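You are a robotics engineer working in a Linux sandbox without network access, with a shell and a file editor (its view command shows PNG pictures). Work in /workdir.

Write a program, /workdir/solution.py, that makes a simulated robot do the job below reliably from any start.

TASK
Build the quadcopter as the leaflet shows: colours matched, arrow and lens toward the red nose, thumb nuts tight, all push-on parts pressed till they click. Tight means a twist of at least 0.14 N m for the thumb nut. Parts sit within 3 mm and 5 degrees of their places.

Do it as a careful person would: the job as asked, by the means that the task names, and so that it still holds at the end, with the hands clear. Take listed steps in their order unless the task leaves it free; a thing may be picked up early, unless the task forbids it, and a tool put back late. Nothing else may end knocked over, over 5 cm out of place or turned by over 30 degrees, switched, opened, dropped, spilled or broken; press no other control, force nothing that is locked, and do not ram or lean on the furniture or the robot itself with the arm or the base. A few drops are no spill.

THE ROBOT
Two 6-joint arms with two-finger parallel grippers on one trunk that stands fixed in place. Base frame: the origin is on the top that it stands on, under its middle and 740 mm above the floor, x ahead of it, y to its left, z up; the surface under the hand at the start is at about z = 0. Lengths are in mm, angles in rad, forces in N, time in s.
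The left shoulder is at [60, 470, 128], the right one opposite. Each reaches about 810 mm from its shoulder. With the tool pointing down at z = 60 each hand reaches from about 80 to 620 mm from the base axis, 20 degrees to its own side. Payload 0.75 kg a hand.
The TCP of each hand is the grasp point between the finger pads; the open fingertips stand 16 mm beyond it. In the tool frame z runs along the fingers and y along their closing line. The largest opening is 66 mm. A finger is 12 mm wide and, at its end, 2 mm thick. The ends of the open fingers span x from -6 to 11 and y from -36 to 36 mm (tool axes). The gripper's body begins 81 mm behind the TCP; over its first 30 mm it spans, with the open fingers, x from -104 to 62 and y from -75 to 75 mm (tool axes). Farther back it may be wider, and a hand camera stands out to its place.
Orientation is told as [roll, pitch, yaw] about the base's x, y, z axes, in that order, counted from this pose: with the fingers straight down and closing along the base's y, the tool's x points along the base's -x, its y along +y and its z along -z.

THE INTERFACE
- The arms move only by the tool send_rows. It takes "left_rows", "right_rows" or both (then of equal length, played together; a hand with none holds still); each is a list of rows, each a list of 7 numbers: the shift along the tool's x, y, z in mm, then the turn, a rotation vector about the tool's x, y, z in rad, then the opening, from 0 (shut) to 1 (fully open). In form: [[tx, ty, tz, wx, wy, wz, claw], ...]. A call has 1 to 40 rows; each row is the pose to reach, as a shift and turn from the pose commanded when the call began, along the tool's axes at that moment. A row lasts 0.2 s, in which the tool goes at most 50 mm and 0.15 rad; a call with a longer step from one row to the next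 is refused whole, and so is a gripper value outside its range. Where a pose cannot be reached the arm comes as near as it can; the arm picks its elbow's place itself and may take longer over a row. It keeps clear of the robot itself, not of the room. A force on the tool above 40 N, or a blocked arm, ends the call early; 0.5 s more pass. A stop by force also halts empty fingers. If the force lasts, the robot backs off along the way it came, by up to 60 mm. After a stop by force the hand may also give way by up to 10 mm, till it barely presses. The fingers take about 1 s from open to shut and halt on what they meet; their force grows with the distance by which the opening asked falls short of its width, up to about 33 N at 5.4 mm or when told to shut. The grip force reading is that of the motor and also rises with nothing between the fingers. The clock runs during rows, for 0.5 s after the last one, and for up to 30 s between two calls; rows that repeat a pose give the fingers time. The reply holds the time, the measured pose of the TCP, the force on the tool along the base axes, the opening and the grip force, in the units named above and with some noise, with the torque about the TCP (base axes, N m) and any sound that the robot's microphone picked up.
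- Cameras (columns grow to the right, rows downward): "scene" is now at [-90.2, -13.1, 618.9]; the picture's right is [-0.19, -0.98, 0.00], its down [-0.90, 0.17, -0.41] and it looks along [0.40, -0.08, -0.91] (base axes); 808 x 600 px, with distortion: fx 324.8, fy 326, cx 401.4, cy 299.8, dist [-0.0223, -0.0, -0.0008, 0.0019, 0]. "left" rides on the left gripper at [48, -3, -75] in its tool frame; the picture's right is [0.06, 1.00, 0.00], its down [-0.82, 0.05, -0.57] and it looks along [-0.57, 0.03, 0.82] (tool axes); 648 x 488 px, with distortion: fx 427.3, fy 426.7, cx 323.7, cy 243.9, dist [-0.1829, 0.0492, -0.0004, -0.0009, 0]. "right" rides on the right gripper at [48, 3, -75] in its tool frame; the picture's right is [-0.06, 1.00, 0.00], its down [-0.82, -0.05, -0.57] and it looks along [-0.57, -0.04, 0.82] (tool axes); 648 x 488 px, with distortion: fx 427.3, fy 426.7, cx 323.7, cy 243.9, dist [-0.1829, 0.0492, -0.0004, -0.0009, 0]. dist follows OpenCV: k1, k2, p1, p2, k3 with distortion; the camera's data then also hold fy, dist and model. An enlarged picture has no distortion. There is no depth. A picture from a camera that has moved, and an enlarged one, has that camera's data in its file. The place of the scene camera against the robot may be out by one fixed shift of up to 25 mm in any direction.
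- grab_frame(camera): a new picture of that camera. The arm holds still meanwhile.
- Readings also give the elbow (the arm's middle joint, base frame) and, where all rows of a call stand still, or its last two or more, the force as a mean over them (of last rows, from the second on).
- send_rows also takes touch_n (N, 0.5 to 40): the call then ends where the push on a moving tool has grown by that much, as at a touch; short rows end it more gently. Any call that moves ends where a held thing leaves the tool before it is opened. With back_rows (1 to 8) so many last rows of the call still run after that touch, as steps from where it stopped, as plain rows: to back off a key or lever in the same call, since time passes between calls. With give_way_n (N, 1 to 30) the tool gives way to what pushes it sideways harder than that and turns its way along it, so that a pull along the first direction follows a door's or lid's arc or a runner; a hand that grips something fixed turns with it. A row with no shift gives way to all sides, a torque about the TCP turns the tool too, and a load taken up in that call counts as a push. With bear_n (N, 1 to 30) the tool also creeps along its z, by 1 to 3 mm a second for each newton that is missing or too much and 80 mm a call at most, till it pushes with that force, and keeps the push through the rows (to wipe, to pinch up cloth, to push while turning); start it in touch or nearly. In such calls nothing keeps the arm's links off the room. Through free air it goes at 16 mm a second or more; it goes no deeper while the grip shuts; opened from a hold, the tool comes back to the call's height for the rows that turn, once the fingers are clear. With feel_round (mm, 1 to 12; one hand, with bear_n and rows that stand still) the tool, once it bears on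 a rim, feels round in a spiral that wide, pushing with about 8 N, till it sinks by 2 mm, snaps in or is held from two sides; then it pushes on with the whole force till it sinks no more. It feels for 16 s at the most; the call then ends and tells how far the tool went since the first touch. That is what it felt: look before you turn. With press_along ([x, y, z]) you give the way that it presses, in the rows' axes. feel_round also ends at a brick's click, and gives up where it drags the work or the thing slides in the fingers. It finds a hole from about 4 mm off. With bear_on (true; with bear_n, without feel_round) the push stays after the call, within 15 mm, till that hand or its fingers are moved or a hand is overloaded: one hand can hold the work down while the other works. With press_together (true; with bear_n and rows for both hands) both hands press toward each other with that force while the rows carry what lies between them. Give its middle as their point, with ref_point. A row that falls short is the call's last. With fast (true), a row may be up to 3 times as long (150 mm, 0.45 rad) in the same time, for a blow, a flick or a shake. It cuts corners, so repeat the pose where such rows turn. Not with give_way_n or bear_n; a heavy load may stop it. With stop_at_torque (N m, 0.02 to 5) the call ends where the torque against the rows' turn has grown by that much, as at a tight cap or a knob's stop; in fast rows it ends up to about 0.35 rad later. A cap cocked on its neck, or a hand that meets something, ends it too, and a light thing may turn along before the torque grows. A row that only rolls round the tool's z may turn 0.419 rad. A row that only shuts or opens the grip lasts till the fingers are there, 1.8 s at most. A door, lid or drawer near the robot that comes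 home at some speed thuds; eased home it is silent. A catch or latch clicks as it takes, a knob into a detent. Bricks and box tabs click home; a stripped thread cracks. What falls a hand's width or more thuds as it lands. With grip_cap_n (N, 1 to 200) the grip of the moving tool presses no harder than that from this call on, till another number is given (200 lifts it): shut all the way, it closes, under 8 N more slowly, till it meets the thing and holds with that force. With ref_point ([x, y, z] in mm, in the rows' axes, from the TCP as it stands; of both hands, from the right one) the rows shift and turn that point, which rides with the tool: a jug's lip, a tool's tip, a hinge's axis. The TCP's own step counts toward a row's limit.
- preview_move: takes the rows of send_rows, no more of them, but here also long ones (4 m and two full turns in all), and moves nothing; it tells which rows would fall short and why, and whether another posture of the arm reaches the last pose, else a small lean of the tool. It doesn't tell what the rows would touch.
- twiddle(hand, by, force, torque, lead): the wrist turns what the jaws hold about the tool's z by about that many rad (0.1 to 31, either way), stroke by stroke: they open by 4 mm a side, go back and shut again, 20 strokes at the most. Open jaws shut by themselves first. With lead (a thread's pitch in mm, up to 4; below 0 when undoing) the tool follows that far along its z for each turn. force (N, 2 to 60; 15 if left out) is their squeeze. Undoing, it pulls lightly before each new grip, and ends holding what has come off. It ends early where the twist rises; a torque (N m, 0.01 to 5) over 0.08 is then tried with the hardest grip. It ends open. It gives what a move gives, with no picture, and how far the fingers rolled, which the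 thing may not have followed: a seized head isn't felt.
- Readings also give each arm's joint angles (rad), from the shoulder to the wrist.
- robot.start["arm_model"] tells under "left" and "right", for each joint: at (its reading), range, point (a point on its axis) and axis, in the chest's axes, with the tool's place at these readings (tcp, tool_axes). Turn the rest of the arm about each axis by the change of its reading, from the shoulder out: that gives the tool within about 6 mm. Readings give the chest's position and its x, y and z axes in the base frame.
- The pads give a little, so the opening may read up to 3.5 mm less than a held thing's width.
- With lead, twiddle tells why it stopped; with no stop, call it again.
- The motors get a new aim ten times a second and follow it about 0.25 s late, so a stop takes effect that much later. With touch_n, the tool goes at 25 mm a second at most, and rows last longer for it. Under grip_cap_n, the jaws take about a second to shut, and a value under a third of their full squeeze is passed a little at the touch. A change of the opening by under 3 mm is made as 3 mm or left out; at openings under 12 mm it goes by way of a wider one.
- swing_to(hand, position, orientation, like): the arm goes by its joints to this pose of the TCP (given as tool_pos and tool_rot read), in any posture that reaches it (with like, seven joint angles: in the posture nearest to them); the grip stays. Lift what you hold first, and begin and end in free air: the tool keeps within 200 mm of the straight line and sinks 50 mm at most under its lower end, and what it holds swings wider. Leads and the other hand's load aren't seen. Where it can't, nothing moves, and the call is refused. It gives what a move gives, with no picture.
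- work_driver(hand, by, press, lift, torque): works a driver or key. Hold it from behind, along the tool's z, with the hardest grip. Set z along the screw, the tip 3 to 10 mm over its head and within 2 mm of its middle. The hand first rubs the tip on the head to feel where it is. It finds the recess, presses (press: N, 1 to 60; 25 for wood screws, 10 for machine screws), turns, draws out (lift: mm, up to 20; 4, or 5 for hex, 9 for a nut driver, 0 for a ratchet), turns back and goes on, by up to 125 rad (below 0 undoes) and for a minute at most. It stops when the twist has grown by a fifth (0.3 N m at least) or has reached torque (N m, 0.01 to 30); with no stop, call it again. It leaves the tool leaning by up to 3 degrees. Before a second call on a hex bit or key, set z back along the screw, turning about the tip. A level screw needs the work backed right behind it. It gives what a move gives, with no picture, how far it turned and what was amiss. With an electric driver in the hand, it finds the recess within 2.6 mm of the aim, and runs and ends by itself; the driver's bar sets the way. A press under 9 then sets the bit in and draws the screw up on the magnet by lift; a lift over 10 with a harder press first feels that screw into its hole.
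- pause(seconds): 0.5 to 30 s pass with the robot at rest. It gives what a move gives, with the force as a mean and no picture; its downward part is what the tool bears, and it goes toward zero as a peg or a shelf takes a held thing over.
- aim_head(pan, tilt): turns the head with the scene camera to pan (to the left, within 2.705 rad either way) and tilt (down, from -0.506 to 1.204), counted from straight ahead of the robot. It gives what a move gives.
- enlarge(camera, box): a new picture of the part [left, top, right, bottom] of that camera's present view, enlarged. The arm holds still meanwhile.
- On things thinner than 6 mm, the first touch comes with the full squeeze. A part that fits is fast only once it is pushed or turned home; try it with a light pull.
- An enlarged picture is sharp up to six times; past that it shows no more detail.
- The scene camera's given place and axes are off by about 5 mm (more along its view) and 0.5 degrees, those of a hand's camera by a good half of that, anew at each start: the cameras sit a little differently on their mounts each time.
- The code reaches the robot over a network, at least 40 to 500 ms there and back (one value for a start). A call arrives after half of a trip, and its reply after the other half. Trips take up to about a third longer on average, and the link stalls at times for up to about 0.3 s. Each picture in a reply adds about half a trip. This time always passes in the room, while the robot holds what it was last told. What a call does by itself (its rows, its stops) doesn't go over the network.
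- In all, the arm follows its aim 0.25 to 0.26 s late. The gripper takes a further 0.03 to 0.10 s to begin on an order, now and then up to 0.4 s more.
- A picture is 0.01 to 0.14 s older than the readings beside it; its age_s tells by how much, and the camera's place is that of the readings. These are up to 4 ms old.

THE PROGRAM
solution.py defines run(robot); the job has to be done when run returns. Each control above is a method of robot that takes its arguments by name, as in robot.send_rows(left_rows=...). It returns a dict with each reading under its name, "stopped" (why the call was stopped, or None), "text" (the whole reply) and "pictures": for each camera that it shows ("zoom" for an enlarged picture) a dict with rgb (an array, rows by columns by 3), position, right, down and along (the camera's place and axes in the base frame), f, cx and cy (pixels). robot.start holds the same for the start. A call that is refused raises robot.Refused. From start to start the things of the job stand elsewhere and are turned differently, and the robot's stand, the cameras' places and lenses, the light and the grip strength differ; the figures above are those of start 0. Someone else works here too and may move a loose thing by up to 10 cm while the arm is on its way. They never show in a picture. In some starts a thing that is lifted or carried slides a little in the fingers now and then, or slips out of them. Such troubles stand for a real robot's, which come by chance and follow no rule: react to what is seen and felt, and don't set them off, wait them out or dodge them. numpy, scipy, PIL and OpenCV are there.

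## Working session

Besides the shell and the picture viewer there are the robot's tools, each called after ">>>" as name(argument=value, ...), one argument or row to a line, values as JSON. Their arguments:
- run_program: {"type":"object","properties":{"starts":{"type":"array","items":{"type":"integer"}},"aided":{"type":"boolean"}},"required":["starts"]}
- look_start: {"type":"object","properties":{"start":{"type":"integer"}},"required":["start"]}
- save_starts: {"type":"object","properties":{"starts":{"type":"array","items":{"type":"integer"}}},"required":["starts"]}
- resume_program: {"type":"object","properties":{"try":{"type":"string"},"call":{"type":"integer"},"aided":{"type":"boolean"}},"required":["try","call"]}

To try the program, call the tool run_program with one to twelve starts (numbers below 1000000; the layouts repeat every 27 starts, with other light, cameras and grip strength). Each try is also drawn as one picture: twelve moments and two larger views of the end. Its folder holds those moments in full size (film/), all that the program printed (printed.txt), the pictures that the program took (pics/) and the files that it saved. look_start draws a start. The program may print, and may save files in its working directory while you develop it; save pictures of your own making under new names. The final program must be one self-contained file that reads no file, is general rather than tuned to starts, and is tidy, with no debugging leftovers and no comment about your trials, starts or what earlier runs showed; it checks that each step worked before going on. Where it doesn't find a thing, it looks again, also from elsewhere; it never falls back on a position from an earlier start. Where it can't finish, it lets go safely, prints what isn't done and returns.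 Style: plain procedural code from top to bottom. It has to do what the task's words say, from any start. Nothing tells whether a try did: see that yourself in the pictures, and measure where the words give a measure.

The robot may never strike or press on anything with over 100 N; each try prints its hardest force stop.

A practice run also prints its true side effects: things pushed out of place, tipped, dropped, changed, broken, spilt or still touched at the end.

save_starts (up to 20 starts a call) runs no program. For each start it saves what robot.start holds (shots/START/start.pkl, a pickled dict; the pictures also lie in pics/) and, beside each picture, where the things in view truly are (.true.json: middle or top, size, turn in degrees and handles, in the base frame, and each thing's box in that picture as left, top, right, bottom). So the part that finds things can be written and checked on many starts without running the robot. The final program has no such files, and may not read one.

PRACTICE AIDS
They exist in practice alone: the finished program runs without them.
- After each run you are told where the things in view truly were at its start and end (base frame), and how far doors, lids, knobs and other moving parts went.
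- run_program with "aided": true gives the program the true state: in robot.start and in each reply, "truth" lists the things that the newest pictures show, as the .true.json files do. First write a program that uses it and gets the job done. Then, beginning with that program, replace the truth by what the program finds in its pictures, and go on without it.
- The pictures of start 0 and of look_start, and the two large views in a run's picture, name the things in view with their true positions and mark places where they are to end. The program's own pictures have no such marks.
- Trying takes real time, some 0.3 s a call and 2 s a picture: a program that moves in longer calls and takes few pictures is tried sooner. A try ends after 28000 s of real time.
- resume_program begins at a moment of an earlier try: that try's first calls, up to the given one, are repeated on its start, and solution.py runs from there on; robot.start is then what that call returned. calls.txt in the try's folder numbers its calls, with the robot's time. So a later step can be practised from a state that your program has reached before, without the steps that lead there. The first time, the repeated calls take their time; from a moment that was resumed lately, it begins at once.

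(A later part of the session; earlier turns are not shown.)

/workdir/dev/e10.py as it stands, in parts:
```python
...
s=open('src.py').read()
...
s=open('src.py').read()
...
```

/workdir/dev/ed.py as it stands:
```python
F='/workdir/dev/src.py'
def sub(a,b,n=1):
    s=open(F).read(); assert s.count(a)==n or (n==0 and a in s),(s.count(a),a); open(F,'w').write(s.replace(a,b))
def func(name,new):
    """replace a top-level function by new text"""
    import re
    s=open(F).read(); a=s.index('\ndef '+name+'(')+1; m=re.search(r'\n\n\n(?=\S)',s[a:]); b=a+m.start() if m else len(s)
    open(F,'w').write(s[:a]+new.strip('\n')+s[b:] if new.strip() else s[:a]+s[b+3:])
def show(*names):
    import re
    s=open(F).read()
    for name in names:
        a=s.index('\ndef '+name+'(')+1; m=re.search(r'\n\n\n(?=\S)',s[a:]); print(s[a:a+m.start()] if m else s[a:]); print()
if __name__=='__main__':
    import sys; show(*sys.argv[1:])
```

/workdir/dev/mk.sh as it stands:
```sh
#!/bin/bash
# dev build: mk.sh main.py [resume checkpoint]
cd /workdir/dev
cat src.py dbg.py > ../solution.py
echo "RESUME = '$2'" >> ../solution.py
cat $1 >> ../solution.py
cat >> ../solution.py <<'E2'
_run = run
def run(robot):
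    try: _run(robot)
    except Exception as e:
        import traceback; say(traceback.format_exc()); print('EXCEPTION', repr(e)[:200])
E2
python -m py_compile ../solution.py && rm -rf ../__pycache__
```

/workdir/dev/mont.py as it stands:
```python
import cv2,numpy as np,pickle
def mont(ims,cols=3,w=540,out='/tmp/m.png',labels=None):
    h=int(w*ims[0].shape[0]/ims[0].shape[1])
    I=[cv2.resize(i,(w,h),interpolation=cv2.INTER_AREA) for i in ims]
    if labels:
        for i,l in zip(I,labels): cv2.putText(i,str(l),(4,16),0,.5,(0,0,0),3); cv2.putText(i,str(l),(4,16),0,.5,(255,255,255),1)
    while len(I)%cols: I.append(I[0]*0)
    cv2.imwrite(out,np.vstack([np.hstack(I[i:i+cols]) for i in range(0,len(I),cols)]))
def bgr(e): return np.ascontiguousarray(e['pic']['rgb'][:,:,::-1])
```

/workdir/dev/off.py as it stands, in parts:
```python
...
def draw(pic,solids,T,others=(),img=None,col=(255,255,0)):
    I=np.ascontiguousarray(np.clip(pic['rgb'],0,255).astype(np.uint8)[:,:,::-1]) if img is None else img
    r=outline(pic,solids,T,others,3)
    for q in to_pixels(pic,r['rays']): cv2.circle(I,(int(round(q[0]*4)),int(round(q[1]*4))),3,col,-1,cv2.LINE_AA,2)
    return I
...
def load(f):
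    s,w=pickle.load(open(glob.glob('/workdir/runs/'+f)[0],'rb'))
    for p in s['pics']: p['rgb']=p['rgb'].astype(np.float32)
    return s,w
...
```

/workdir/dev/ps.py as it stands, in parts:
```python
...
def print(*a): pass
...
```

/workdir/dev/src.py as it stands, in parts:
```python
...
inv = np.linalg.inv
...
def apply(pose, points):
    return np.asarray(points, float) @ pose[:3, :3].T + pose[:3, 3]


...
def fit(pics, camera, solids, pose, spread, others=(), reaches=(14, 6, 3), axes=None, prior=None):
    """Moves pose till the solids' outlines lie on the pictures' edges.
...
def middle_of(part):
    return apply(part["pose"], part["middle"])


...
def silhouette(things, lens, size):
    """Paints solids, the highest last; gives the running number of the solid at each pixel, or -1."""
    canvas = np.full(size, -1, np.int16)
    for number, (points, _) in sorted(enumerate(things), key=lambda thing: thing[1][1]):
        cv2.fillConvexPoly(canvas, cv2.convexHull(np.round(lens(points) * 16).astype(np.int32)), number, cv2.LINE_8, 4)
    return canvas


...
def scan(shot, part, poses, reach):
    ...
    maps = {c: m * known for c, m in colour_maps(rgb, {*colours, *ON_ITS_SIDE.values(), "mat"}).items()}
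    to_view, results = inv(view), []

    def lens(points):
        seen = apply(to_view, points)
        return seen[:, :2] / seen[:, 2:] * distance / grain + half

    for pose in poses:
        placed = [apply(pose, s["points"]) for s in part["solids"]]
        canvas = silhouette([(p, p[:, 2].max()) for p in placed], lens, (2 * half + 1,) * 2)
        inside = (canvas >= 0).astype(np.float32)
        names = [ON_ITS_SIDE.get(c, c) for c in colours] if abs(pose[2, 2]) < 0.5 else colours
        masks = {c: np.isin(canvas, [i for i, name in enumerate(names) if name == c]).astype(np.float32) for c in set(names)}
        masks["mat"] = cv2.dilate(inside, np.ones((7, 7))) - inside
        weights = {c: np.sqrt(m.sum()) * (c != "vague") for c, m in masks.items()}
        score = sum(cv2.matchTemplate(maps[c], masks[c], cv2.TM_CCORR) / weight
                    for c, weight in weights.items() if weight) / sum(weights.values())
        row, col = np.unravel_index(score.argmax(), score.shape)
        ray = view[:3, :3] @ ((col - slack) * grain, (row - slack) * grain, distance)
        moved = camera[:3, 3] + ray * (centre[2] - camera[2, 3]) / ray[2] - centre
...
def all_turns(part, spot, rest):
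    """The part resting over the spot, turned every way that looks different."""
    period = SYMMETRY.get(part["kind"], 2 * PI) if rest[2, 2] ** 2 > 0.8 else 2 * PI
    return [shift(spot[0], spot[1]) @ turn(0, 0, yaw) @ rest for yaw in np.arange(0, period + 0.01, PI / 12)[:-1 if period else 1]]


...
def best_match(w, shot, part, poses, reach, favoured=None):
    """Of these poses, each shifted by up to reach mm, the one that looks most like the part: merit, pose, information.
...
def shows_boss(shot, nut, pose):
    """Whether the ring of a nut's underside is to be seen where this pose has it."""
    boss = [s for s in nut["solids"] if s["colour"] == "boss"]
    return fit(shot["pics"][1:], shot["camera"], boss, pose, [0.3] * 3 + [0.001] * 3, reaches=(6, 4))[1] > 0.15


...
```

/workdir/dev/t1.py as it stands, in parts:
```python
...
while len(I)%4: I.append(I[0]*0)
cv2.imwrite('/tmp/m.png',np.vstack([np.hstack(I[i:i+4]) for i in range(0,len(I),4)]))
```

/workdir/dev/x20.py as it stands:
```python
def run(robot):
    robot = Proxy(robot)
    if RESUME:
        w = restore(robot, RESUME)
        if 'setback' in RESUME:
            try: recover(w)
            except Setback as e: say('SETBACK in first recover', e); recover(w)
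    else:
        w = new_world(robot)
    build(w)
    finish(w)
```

```bash
cd /workdir/dev; sed -n 1950,2240p src.py
```

```text
def press_from_above(w, part):
    """Presses a part home with the fingertips on its top; if it will not click, it is to be put on anew."""
    part["presses"] += 1
    if part["presses"] <= 2:
        hand, snaps = hover_over(w, part, top_of(part) + 2.5, 5), w["snaps"]
        sink(w, hand, TIP, -4.5 * UP, 1.5)
        part["fast"] = push_home(w, hand, (6, 12, 17, 22, 26, 30), 7, snaps)
        let_go(w, hand, 45)
        check_seat(w, hand, part)
    if not part["fast"]:
        loosen(w, part)
        raise Setback(f"the {name_of(part)} does not click")


# ---------------------------------------------------------------- turning the nuts

ROLL_END, NUT_WIDTH, NUT_OPENING = 2.85, GRIPS["nut"][2], 32.0


def roll(w, hand, angle, rate=0.4, **options):
    """Rolls the hand about the middle of its fingertips."""
    start, count = w["aim"][hand], int(abs(angle) / rate) + 1
    aims = [start @ shift(TIP) @ turn(0, 0, angle * k / count) @ shift(-TIP) for k in range(1, count + 1)]
    return send(w, hand, aims + aims[-1:] * 2, free=False, **options)


def grip_nut_anew(w, hand, nut):
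    """With the open fingers over the nut: rolls back and takes it, with the fingers beside the battery tray's wall."""
    body = w["body"]
    across, now = yaw_of(inv(body["pose"]) @ true_tool(w, hand) @ FINGERS_DOWN), joint_reading(w, hand)[5]
    angles = np.linspace(-ROLL_END, PI - ROLL_END, 60) - now
    roll(w, hand, angles[(np.abs(np.cos(across - angles)) < 0.2) | (nut["seat"][0, 3] > 0)][0],
         opening=NUT_OPENING)
    doubt(w, body, [2, 2, 0, 0, 0, 0.05])
    shot = take_shot(w, hand)
    y = yaw_of(body["pose"])  #D
    dbg_pic(shot, 'nut', [(body['solids'], body['pose'])])  #D
    watch_drone(w, shot)
    seat, quality = fit_on_drone(w, shot, nut, nut["seat"], [0.6, 0.6, 1, 0.003, 0.003, 0.01])
    say('drone turned', np.degrees(yaw_of(body['pose']) - y), 'nut', quality, seat[:3, 3] - nut["ideal"][:3, 3])  #D
    if quality > 0.25:
        settle(w, nut, seat)
    else:
        check_seat(w, hand, nut)
    tips = apply(body["pose"], (*nut["seat"][:2, 3], DECK_TOP + 8))
    steer(w, hand, TIP, shift(tips) @ turn(0, 0, yaw_of(true_tool(w, hand) @ FINGERS_DOWN)) @ FINGERS_DOWN @ shift(-TIP), 0.9, 6)
    set_jaws(w, hand, 0)
    if not gripping(w, hand, NUT_WIDTH):
        raise Setback("the fingers missed the nut on its stud")


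def twist_on(w, hand):
    """The twist that the hand puts on the nut, from the torque reading and from how far the wrist trails."""
    lag = wrapped(joints_for(hand, w["aim"][hand])[5] - joint_reading(w, hand)[5])
    say('      twist', w["reply"][hand + "_ft_torque"][2], JOINT_STIFFNESS[5] * lag, 'j6', joint_reading(w, hand)[5], 'tip z', apply(true_tool(w, hand), TIP)[2] - DECK_TOP)  #D
    return (w["reply"][hand + "_ft_torque"][2] + JOINT_STIFFNESS[5] * lag) / 2


def stroke(w, hand):
    """One stroke on the nut while pressing the drone to the mat; gives the twist if the nut came up tight."""
    twists, brisk = [], True
    while joint_reading(w, hand)[5] < ROLL_END - 0.1 and gripping(w, hand, NUT_WIDTH):
        left = ROLL_END - joint_reading(w, hand)[5]
        if brisk:
            press(w, hand, TIP, 7)
            if not roll(w, hand, left, 0.25, stop_at_torque=0.14):
                press(w, hand, TIP, 9)
            twist_on(w, hand)  #D
            twists, brisk = [], False
            continue
        roll(w, hand, min(0.1, left))
        twists.append(twist_on(w, hand))
        if len(twists) > 1 and (min(twists[-2:]) > 0.27 or len(twists) > 11 or twists[-1] < max(twists) - 0.13):
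            roll(w, hand, -twists[-1] / JOINT_STIFFNESS[5])
            return np.mean(sorted(twists)[-3:]) if min(twists[-2:]) < 0.27 else min(twists[-2:])
        brisk = len(twists) > 1 and max(twists) < 0.13
    return 0.0


def screw_down(w, hand, nut):
    """Runs the nut in the fingers down its stud till it is tight; a twist counts only with the fingers off the deck."""
    stiff_strokes = 0
    for count in range(24):
        twist = stroke(w, hand)
        press(w, hand, TIP, 0)
        off_deck = apply(inv(w["body"]["pose"]) @ true_tool(w, hand), TIP)[2] > DECK_TOP + 1.5
        stiff_strokes = stiff_strokes + 1 if twist > 0.21 and off_deck else 0
        say('STROKE', count, 'twist', twist, off_deck, 'height', nut["seat"][2, 3] - DECK_TOP)  #D
        set_jaws(w, hand, 25)
        if stiff_strokes > 2 * (nut["seat"][2, 3] > DECK_TOP + 3.2):
            doubt(w, w["body"], [3, 3, 0, 0, 0, 0.08])
            nut.update(fast=True, seat=nut["ideal"].copy())
            rebuild_drone(w)
            return
        sink(w, hand, TIP, 13 * UP, 5)
        grip_nut_anew(w, hand, nut)
    raise Setback("a nut does not get tight")


# ---------------------------------------------------------------- the job

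STEPS = ([("arm", corner) for corner in range(4)] + [("deck", None)] + [("nut", corner) for corner in range(4)]
         + [(kind, None) for kind in ("controller", "canopy", "battery", "camera", "antenna")]
         + [("propeller", corner) for corner in range(4)])
SETBACKS_PER_STEP = 8


def suits(part, kind, corner):
    return part["kind"] == kind and (kind not in ("arm", "propeller") or part["colour"] == CORNER_COLOURS[corner])


def goals_of(w, part):
    """Where a loose part is to go in the end."""
    step = next(step for step in STEPS if suits(part, *step) and on_seat(w, *step) is None)
    return [w["site"] @ seat for seat in seats(*step)]


def clear_site(w, site, extra, step=None):
    """Lays aside what lies on the site, but for the parts that this step takes anyway."""
    for part in lying(w, w["body"]):
        if part["pose"] is not None and on_site(site, part, extra) and not (step and suits(part, *step)):
            carry(w, part, relay_plans(w, height_maps(w, part), part, goals_of(w, part)))


def prepare_site(w, kind, corner):
    """Has the body stand where both hands can work on it, with nothing else in the way."""
    body = w["body"]
    if body["pose"] is None:
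        search(w, body)
    if w["site"] is None:
        w["site"] = choose_site(w)
        say('site', w["site"][:2, 3], np.degrees(yaw_of(w["site"])), site_cost(w["site"]), site_cost(body["pose"]))  #D
    if site_cost(body["pose"]) > site_cost(w["site"]) + (6 if body.get("built") else 1.5):
        clear_site(w, w["site"], 0)
        maps = height_maps(w, body)
        carry(w, body, carryings(maps, body, takings(maps, body, body["pose"], True), [w["site"]]))
    clear_site(w, body["pose"], 0 if body.get("built") else ROOM, (kind, corner))


def fetch(w, kind, corner):
    """Takes a part for this step so that it can go straight to its seat; gives the hand and the part."""
    for _ in range(4):
        loose = [part for part in w["parts"] if part["place"] == "table" and suits(part, kind, corner)]
        if all(part["pose"] is None for part in loose):
            search(w, loose[0])
        goals, options = [w["body"]["pose"] @ seat for seat in seats(kind, corner)], []
        for part in [part for part in loose if part["pose"] is not None]:
            maps = height_maps(w, part)
            plans = direct_plans(maps, part, part["pose"], goals)
            options.append((plans[0] if plans else (np.inf,), part, maps))
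        plan, part, maps = min(options, key=lambda option: option[0][0] - 20 * on_site(w["body"]["pose"], option[1]))
        if plan[0] > least_cost(maps, part, goals) + 4 or plan[0] == np.inf:
            detours = relay_plans(w, maps, part, goals)
            if plan[0] == np.inf or detours and detours[0][0] + 3 < plan[0]:
                carry(w, part, detours)
                continue
        cost, hand, hold, goal = plan
        say('===== fetch', name_of(part), corner, round(cost, 1), hand, 'lean', np.degrees(np.arccos(-hold[2, 2])), middle_of(part))  #D
        part.update(corner=corner, ideal=inv(w["body"]["pose"]) @ goal, fast=False, presses=0)
        pick(w, hand, part, hold)
        return hand, part
    raise Setback(f"no way is found to bring the {kind} to its seat")


def put_on(w, kind, corner):
    """Fetches a part, puts it on its seat and makes it fast if it is to be."""
    (hand, part), snaps = fetch(w, kind, corner), w["snaps"]
    slide_on(w, hand, part, line_up(w, hand, part))
    count_as_on(w, hand)
    if kind == "nut":
        screw_down(w, hand, part)
    elif kind in LAID_ON:
        push_home(w, hand, (3,), 3, snaps)
    else:
        part["fast"] = push_home(w, hand, (9, 13, 17, 20, 23, 26), 4, snaps)
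    let_go(w, hand, 45)
    check_seat(w, hand, part)
    part["fast"] |= kind in LAID_ON


def do_step(w, kind, corner):
    """Does what is left of a step."""
    if not w["surveyed"]:
        survey(w)
    for part in w["parts"]:
        if part["place"] == "table" and part["pose"] is None and not part["sought"]:
            search(w, part)
    prepare_site(w, kind, corner)
    part = on_seat(w, kind, corner)
    if part is None:
        put_on(w, kind, corner)
    elif kind == "nut":
        hand = hover_over(w, part, 19, NUT_OPENING)
        grip_nut_anew(w, hand, part)
        screw_down(w, hand, part)
        let_go(w, hand, 45)
    elif kind in LAID_ON:
        hover_over(w, part, 50, FULL_OPENING)
        part["fast"] = True
    else:
        press_from_above(w, part)


def recover(w):
    """After a setback: gets both hands free and clear of the work."""
    for hand in HANDS:
        part, tool = w["held"][hand], true_tool(w, hand)
        if part:
            w["held"][hand] = None
            set_jaws(w, hand, 0)
            if w["reply"][hand + "_opening"] > 3:
                w["held"][hand] = part
                if at_its_seat(w, hand) and is_caught(w, hand):
                    count_as_on(w, hand)
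                else:
                    sink(w, hand, TIP, 25 * UP, 3)
            else:
                lose(part, apply(tool @ part["grip"], part["middle"]))
                expect_tipping(w, part)
        if not w["held"][hand] and tool[2, 3] < 110:
            let_go(w, hand, 70)
        bend_elbow(w, hand)
    for hand in HANDS:
        if w["held"][hand]:
            put_back(w, hand, w["held"][hand])


def put_back(w, hand, part):
    """Lays a held part on a free spot."""
    if part is w["body"]:
        goals = [w["site"]]
    else:
        if w["body"]["pose"] is None:
            search(w, w["body"])
        tool = true_tool(w, hand)
        goals = [goal for spot in free_spots(w, height_maps(w), part, tool[:3, 3], [hand], dict.fromkeys(HANDS, 0))
                 for goal in layings(part, spot)]
    plans = carryings(height_maps(w), part, [(0, hand, inv(part["grip"]))], goals)
    if not plans:
        raise Setback(f"no place is found to lay down the {name_of(part)}")
    make_room_for(w, hand)
    set_down(w, hand, part, plans[0][3])


def is_done(w, kind, corner):
    part = on_seat(w, kind, corner)
    return part is not None and part["fast"]


def build(w):
    """Takes the steps in their order; stops at one that fails again and again."""
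    for kind, corner in STEPS:
        setbacks, shaken = 0, False
        while not is_done(w, kind, corner) or shaken:
            try:
                if shaken:
                    recover(w)
                    shaken = False
                else:
                    do_step(w, kind, corner)
            except (Setback, w["robot"].Refused, np.linalg.LinAlgError) as trouble:
                print(f"{kind}: {trouble}")
                say('SETBACK', kind, corner, trouble)  #D
                checkpoint(w, 'setback')  #D
                setbacks, shaken = setbacks + 1, True
                if setbacks > SETBACKS_PER_STEP:
                    return
        checkpoint(w, f'{kind}{corner}')  #D


def finish(w):
    """Frees and parks the hands and tells what is not done."""
    for hand in HANDS:
        try:
            if w["held"][hand]:
                recover(w)
            park(w, hand)
        except (Setback, w["robot"].Refused) as trouble:
            print(trouble)
    undone = [kind for kind, corner in STEPS if not is_done(w, kind, corner)]
    print("Not done: " + ", ".join(undone) if undone else "The quadcopter is built.")
```

```bash
cd /workdir/dev; cat off.py; cat t50.py; ls ../runs/051_start*/s*_tipped.pkl | wc -l; ls ../runs/050_start*/s*_tipped.pkl | wc -l; df -h /workdir | tail -1; du -sh ../runs
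```

```text
import sys; sys.path.insert(0,"/workdir/dev")
import pickle,glob,time,json
exec(open('/workdir/dev/src.py').read()+open('/workdir/dev/dbg.py').read())
from mont import mont
np.set_printoptions(precision=2,suppress=True,linewidth=170)
def camT(p):
    T=np.eye(4); R=np.array([p['right'],p['down'],p['along']]).T; u,_,v=np.linalg.svd(R); T[:3,:3]=u@v; T[:3,3]=p['position']; return T
def toolT(r,h):
    T=np.eye(4); T[:3,:3]=Rotation.from_euler('xyz',r[h+'_tool_rot']).as_matrix()@np.diag([-1.,1,-1]); T[:3,3]=r[h+'_tool_pos']; return T
def draw(pic,solids,T,others=(),img=None,col=(255,255,0)):
    I=np.ascontiguousarray(np.clip(pic['rgb'],0,255).astype(np.uint8)[:,:,::-1]) if img is None else img
    r=outline(pic,solids,T,others,3)
    for q in to_pixels(pic,r['rays']): cv2.circle(I,(int(round(q[0]*4)),int(round(q[1]*4))),3,col,-1,cv2.LINE_AA,2)
    return I
NAMES={'drone body':'body','motor arm':'arm','top deck':'deck','flight controller':'controller','canopy':'canopy','battery pack':'battery','drone camera':'camera','antenna':'antenna','propeller':'propeller','thumb nut':'nut'}
def truth_of(L):
    out=[]
    for e in L:
        for t in e['truth'] or []:
            if t['name'] in NAMES and not any(o['name']==t['name'] and np.hypot(*np.subtract(o['centre'],t['centre'])[:2])<3 for o in out): out.append(t)
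    return out
def mounts(L):
    M={}
    for e in L[:2]:
        h=e['cam']; a=picture(e['pic']); a['gain']=white_balance(a['rgb']); N=inv(camT(e['pic']))@toolT(e['r'],h)
        T,q,n,_=fit([a],np.eye(4),fingers(66,'black'),N,[3,3,3,.004,.004,.004],(),(40,25,14,6,3)); M[h]=inv(T)
    return M
def shot_of(e,M):
    h=e['cam']; a=picture(e['pic']); a['gain']=white_balance(a['rgb']); tool=toolT(e['r'],h)
    F=fingers(e['r'][h+'_opening'])
    return dict(pics=[a],camera=tool@M[h],hidden=hidden_pixels(a,[(F,inv(M[h]))]),tool=tool,others=[(F,tool)])
PARTS=[new_part(k,c) for k,c,n in KIT]

def load(f):
    s,w=pickle.load(open(glob.glob('/workdir/runs/'+f)[0],'rb'))
    for p in s['pics']: p['rgb']=p['rgb'].astype(np.float32)
    return s,w
def say(*a): print(*[np.round(x, 2) if isinstance(x, (float, np.floating)) else x for x in a])
exec(open('/workdir/dev/off.py').read())
import glob
def say(*a): pass
truth=dict(zip(['0/s0202','0/s0481','1/s0130','1/s0479','2/s0365','2/s0967','3/s0296','3/s0622','4/s0224','4/s0580','5/s0123','5/s0341'],'U D U U D U U D S U D U'.split()))
for k,t in truth.items():
    shot,w=load('050_start'+k+'*'); pic=shot['pics'][1]
    p=min(lying(w),key=lambda p:norm(to_pixels(pic,(lambda s:s[:2]/s[2])(apply(inv(shot['camera']),middle_of(p))))-np.array(pic['rgb'].shape[1::-1])/2))
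    p.update(bulk(new_part('nut','top')['solids'])); expect_tipping(w,p)
    out=[]
    for rest in p['rests']:
        m,pose,_=best_match(w,shot,p,all_turns(p,middle_of(p),rest),25); out.append(m)
        if rest[2,2]<-.5:
            out.append(fit(shot['pics'][1:],shot['camera'],p['solids'][5:6],pose,[.3,.3,.3,.001,.001,.001],(),(6,4))[1])
    print(k,t,np.round(out,2))
115
0
/dev/vda        252G   13G   70G  15% /
11G	../runsls: cannot access '../runs/050_start*/s*_tipped.pkl': No such file or directory
```

```bash
cd /workdir/dev; cat > t51.py <<'E'
exec(open('/workdir/dev/off.py').read())
import glob
def say(*a): pass
ims=[];k=0
for f in sorted(glob.glob('/workdir/runs/051_start*/s*_tipped.pkl')):
    name=f[len('/workdir/runs/'):]
    shot,w=load(name); p=w['about']
    if p['kind']!='nut': continue
    out=[]
    for rest in p['rests']:
        m,pose,_=best_match(w,shot,p,all_turns(p,middle_of(p),rest),25); out.append(m)
        if rest[2,2]<-.5 and pose is not None:
            out.append(fit(shot['pics'][1:],shot['camera'],p['solids'][5:6],pose,[.3,.3,.3,.001,.001,.001],(),(6,4))[1])
    I=np.ascontiguousarray(shot['pics'][1]['rgb'].astype(np.uint8)[:,:,::-1]); I=cv2.resize(I,(200,150),interpolation=cv2.INTER_AREA)
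    cv2.putText(I,f'{k} '+name[9:-11],(2,12),0,.4,(0,0,255),1); cv2.putText(I,' '.join('%.2f'%x for x in out),(2,145),0,.42,(255,0,0),1)
    ims.append(I); k+=1
while len(ims)%8: ims.append(ims[0]*0)
cv2.imwrite('/tmp/m.png',np.vstack([np.hstack(ims[i:i+8]) for i in range(0,len(ims),8)])); print(k)
E
time python t51.py
```

```text
66
real	0m13.974s
user	0m13.810s
sys	0m0.233s
```

View /tmp/m.png

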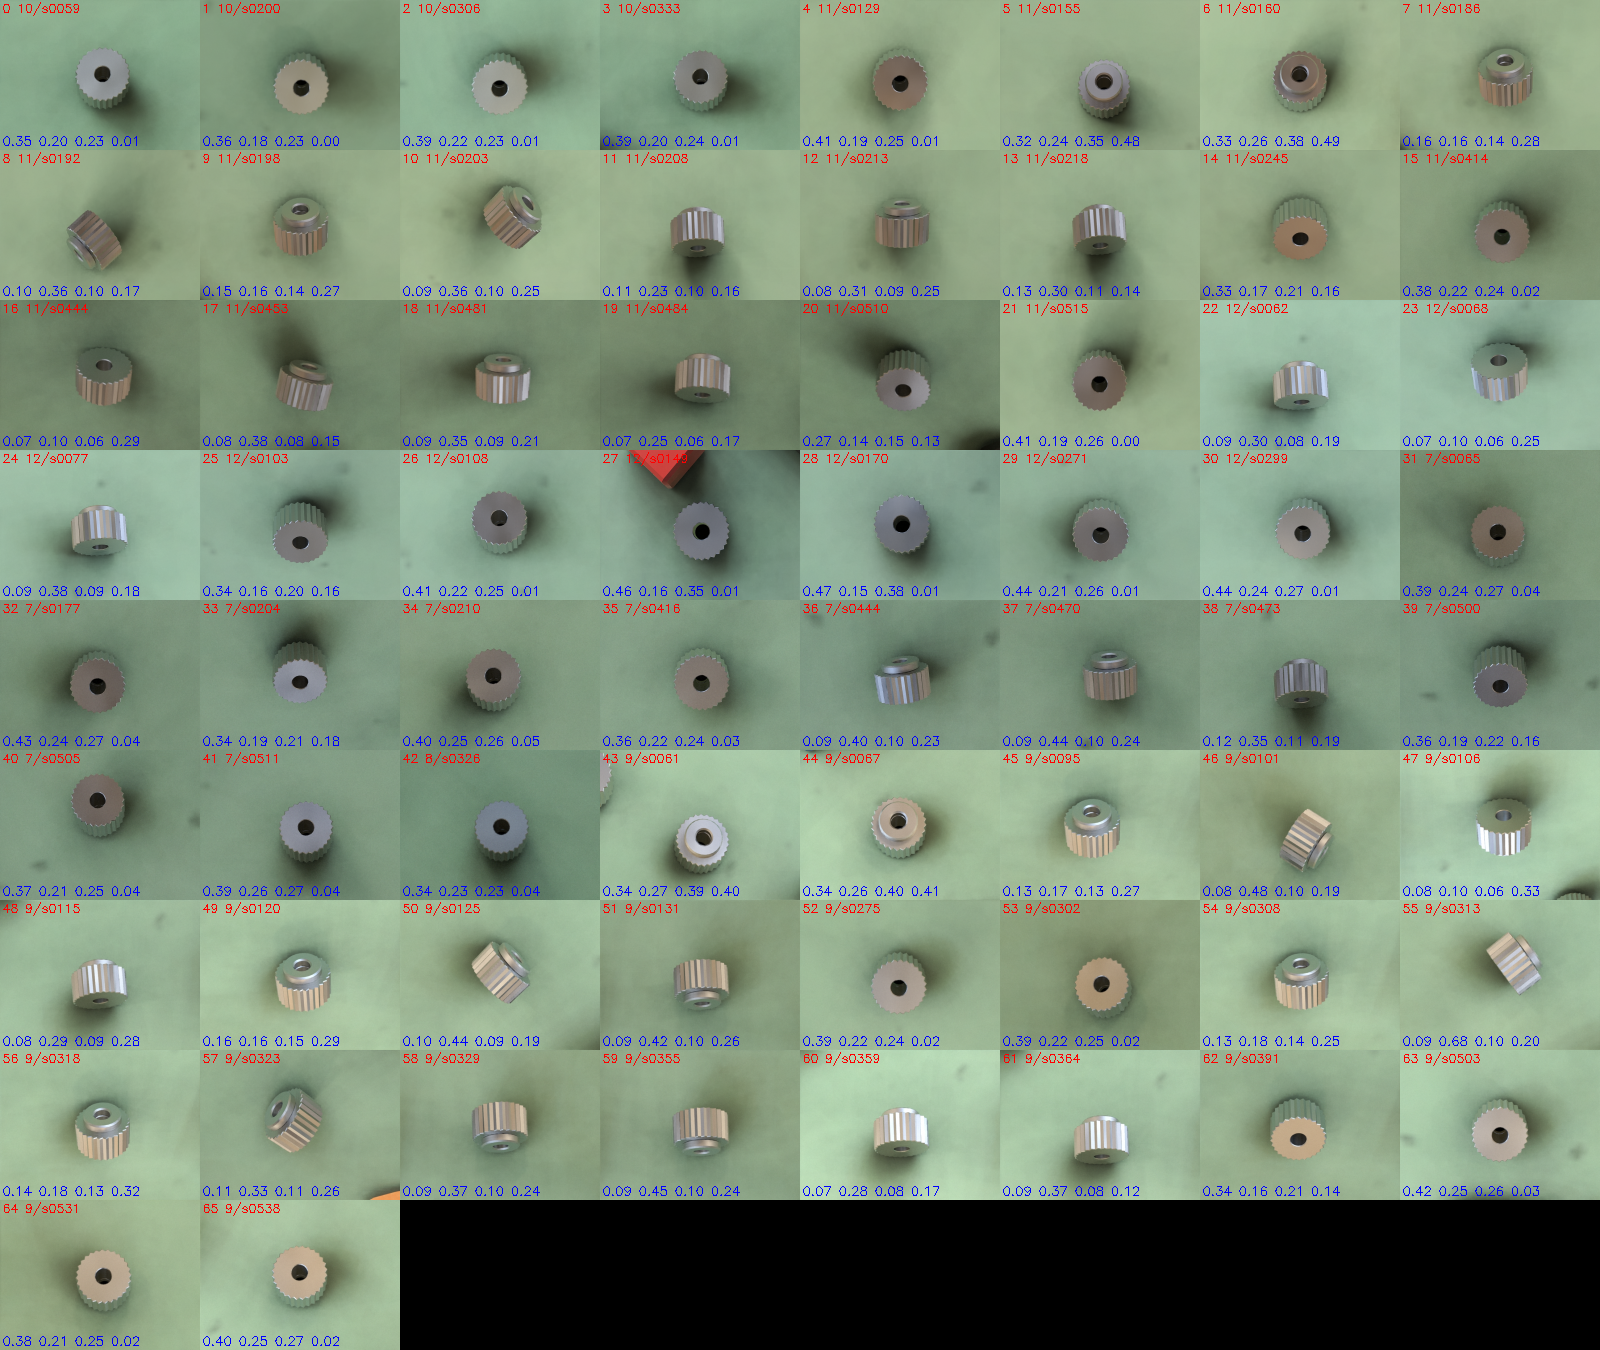

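```bash
cd /workdir/dev; cp src.py old/src051.py; cat > e20.py <<'E'
from ed import *
sub("reaches=(6, 4))[1] > 0.15","reaches=(6, 4))[1] > 0.3")
sub('''"""Paints solids, the highest last; gives the running number of the solid at each pixel, or -1."""''','''"""Paints solids, given by their corners and their rank; gives the running number of the solid at each pixel, or -1."""''')
sub('''        placed = [apply(pose, s["points"]) for s in part["solids"]]
        canvas = silhouette([(p, p[:, 2].max()) for p in placed], lens, (2 * half + 1,) * 2)
''','''        placed, on_its_side = [apply(pose, s["points"]) for s in part["solids"]], abs(pose[2, 2]) < 0.5
        canvas = silhouette([(p, -p.mean(0) @ along if on_its_side else p[:, 2].max()) for p in placed], lens, (2 * half + 1,) * 2)
''')
sub('''for c in colours] if abs(pose[2, 2]) < 0.5 else colours''','''for c in colours] if on_its_side else colours''')
E
python e20.py; sed -i 's/        if rest\[2,2\]<-.5 and pose is not None:/        if abs(rest[2,2])<.5: side=pose\n        if rest[2,2]<-.5 and pose is not None:/; s/    I=np.ascontiguousarray(shot\[.pics.\]\[1\].*$/    I=cv2.resize(draw(shot["pics"][1],p["solids"],inv(shot["camera"])@side),(200,150),interpolation=cv2.INTER_AREA)\n    if out[0]>.25: continue/' t51.py; python t51.py
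```

```text
32
```

View /tmp/m.png

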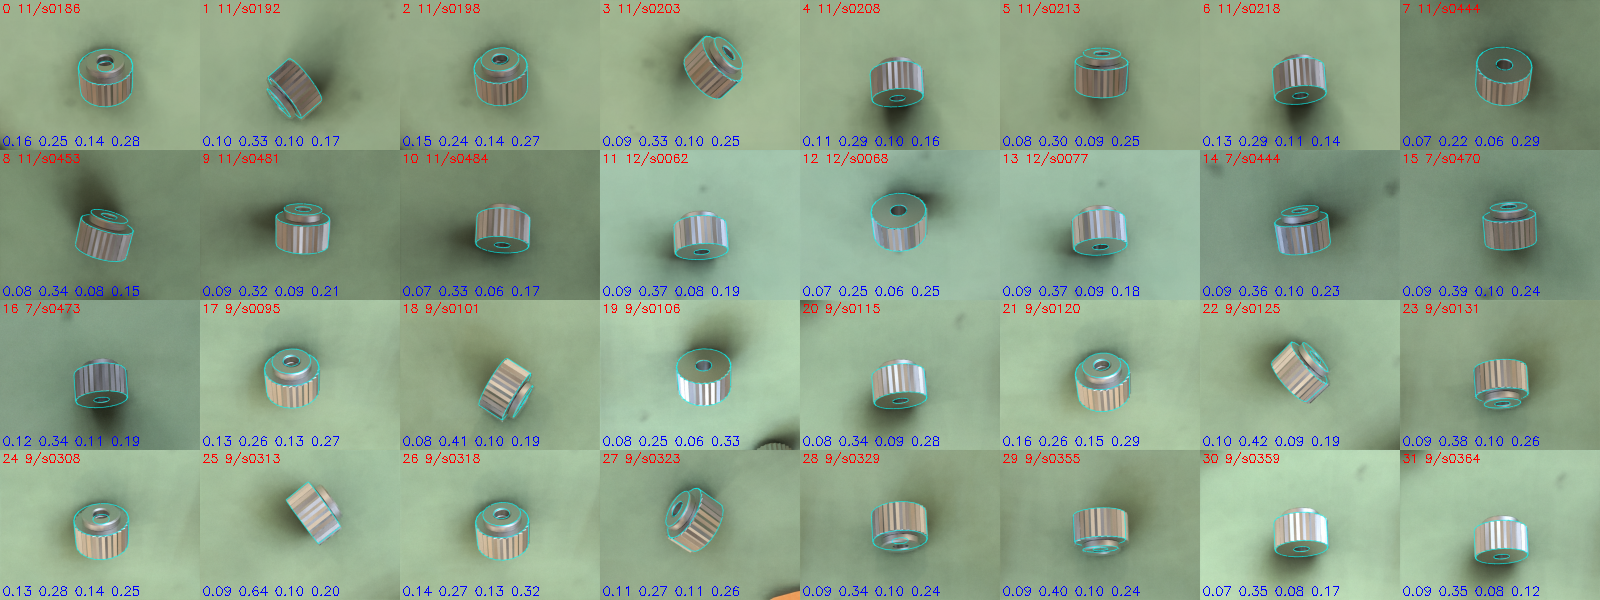

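```bash
cd /workdir/dev; cat > t52.py <<'E'
exec(open('/workdir/dev/off.py').read())
import glob
def say(*a): pass
ims=[];k=0;marg=[]
for f in sorted(glob.glob('/workdir/runs/051_start*/s*_tipped.pkl')):
    name=f[len('/workdir/runs/'):]
    shot,w=load(name); p=w['about']
    if p['kind'] not in ('nut','camera'): continue
    ms=[best_match(w,shot,p,all_turns(p,middle_of(p),rest),25) for rest in p['rests']]; out=[m[0] for m in ms]
    if p['kind']=='nut':
        if out[0]>.25: marg.append(round(max(out[0],out[2])-out[1],2))
        continue
    I=cv2.resize(draw(shot["pics"][1],p["solids"],inv(shot["camera"])@ms[int(np.argmax(out))][1]),(200,150),interpolation=cv2.INTER_AREA)
    cv2.putText(I,f'{k} '+name[9:-11],(2,12),0,.4,(0,0,255),1); cv2.putText(I,' '.join('%d'%(x*100) for x in out),(2,145),0,.45,(255,0,0),1)
    ims.append(I); k+=1
while len(ims)%8: ims.append(ims[0]*0)
cv2.imwrite('/tmp/m.png',np.vstack([np.hstack(ims[i:i+8]) for i in range(0,len(ims),8)])); print(k, sorted(marg))
E
python t52.py
```

```text
25 [0.13, 0.14, 0.15, 0.15, 0.15, 0.16, 0.17, 0.17, 0.18, 0.18, 0.18, 0.18, 0.19, 0.19, 0.2, 0.2, 0.2, 0.2, 0.2, 0.21, 0.21, 0.21, 0.22, 0.22, 0.23, 0.23, 0.24, 0.24, 0.24, 0.24, 0.26, 0.27, 0.29, 0.3]
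```

View /tmp/m.png

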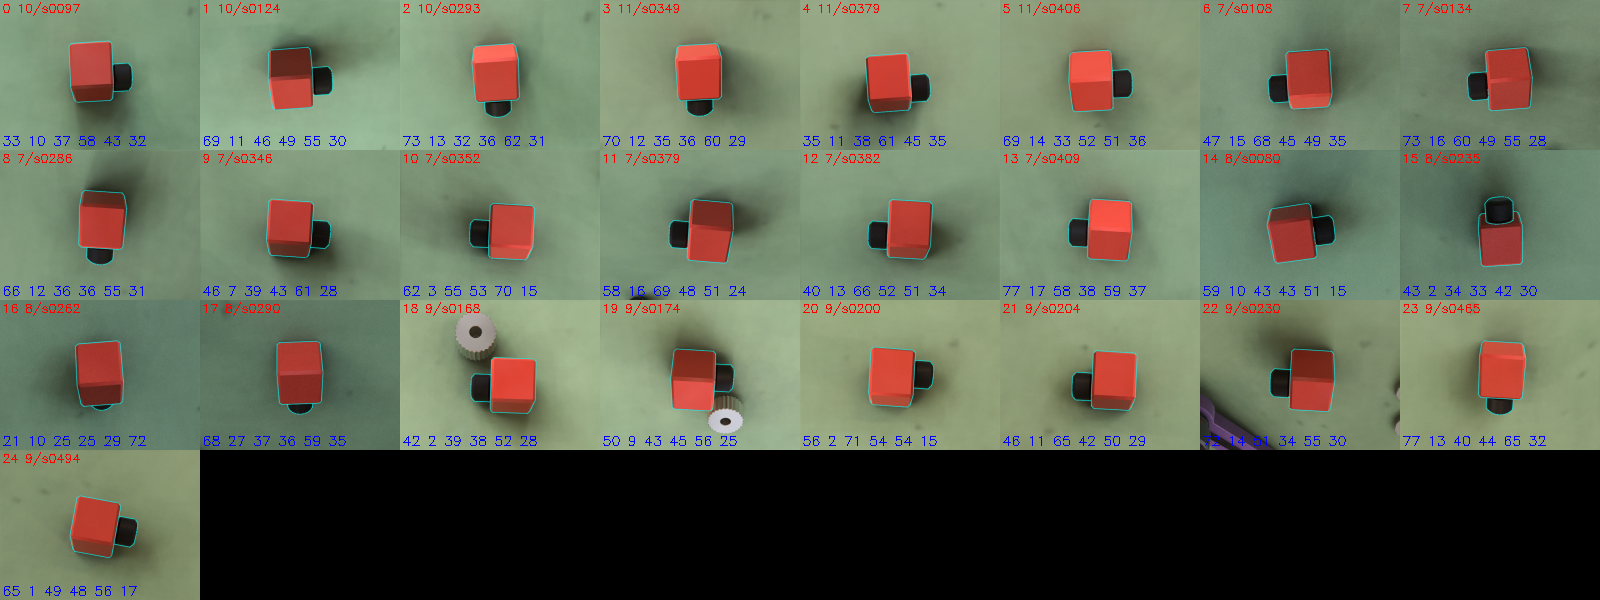

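```bash
cd /workdir/dev; ./mk.sh x20.py; rm -rf ../runs/050_*/pics ../runs/051_*/pics; cat sm.sh
```

```text
#!/bin/bash
# sm.sh run-prefix : short summary of all runs with this prefix
cd /workdir/runs
for R in $1*; do echo "== $R $(grep CHECKPOINT $R/dbg.txt | tail -1) attempts $(grep -c ATTEMPT $R/dbg.txt) circles $(grep -c CIRCLE $R/dbg.txt) carries $(grep -c '= carry' $R/dbg.txt) $(grep missing $R/dbg.txt)"
grep -E "SETBACK|STOP|Error|TEXT" $R/dbg.txt | grep -vE "heard: snap'\]|torque grew" | cut -c1-${2:-170} | head -${3:-14}; done
```

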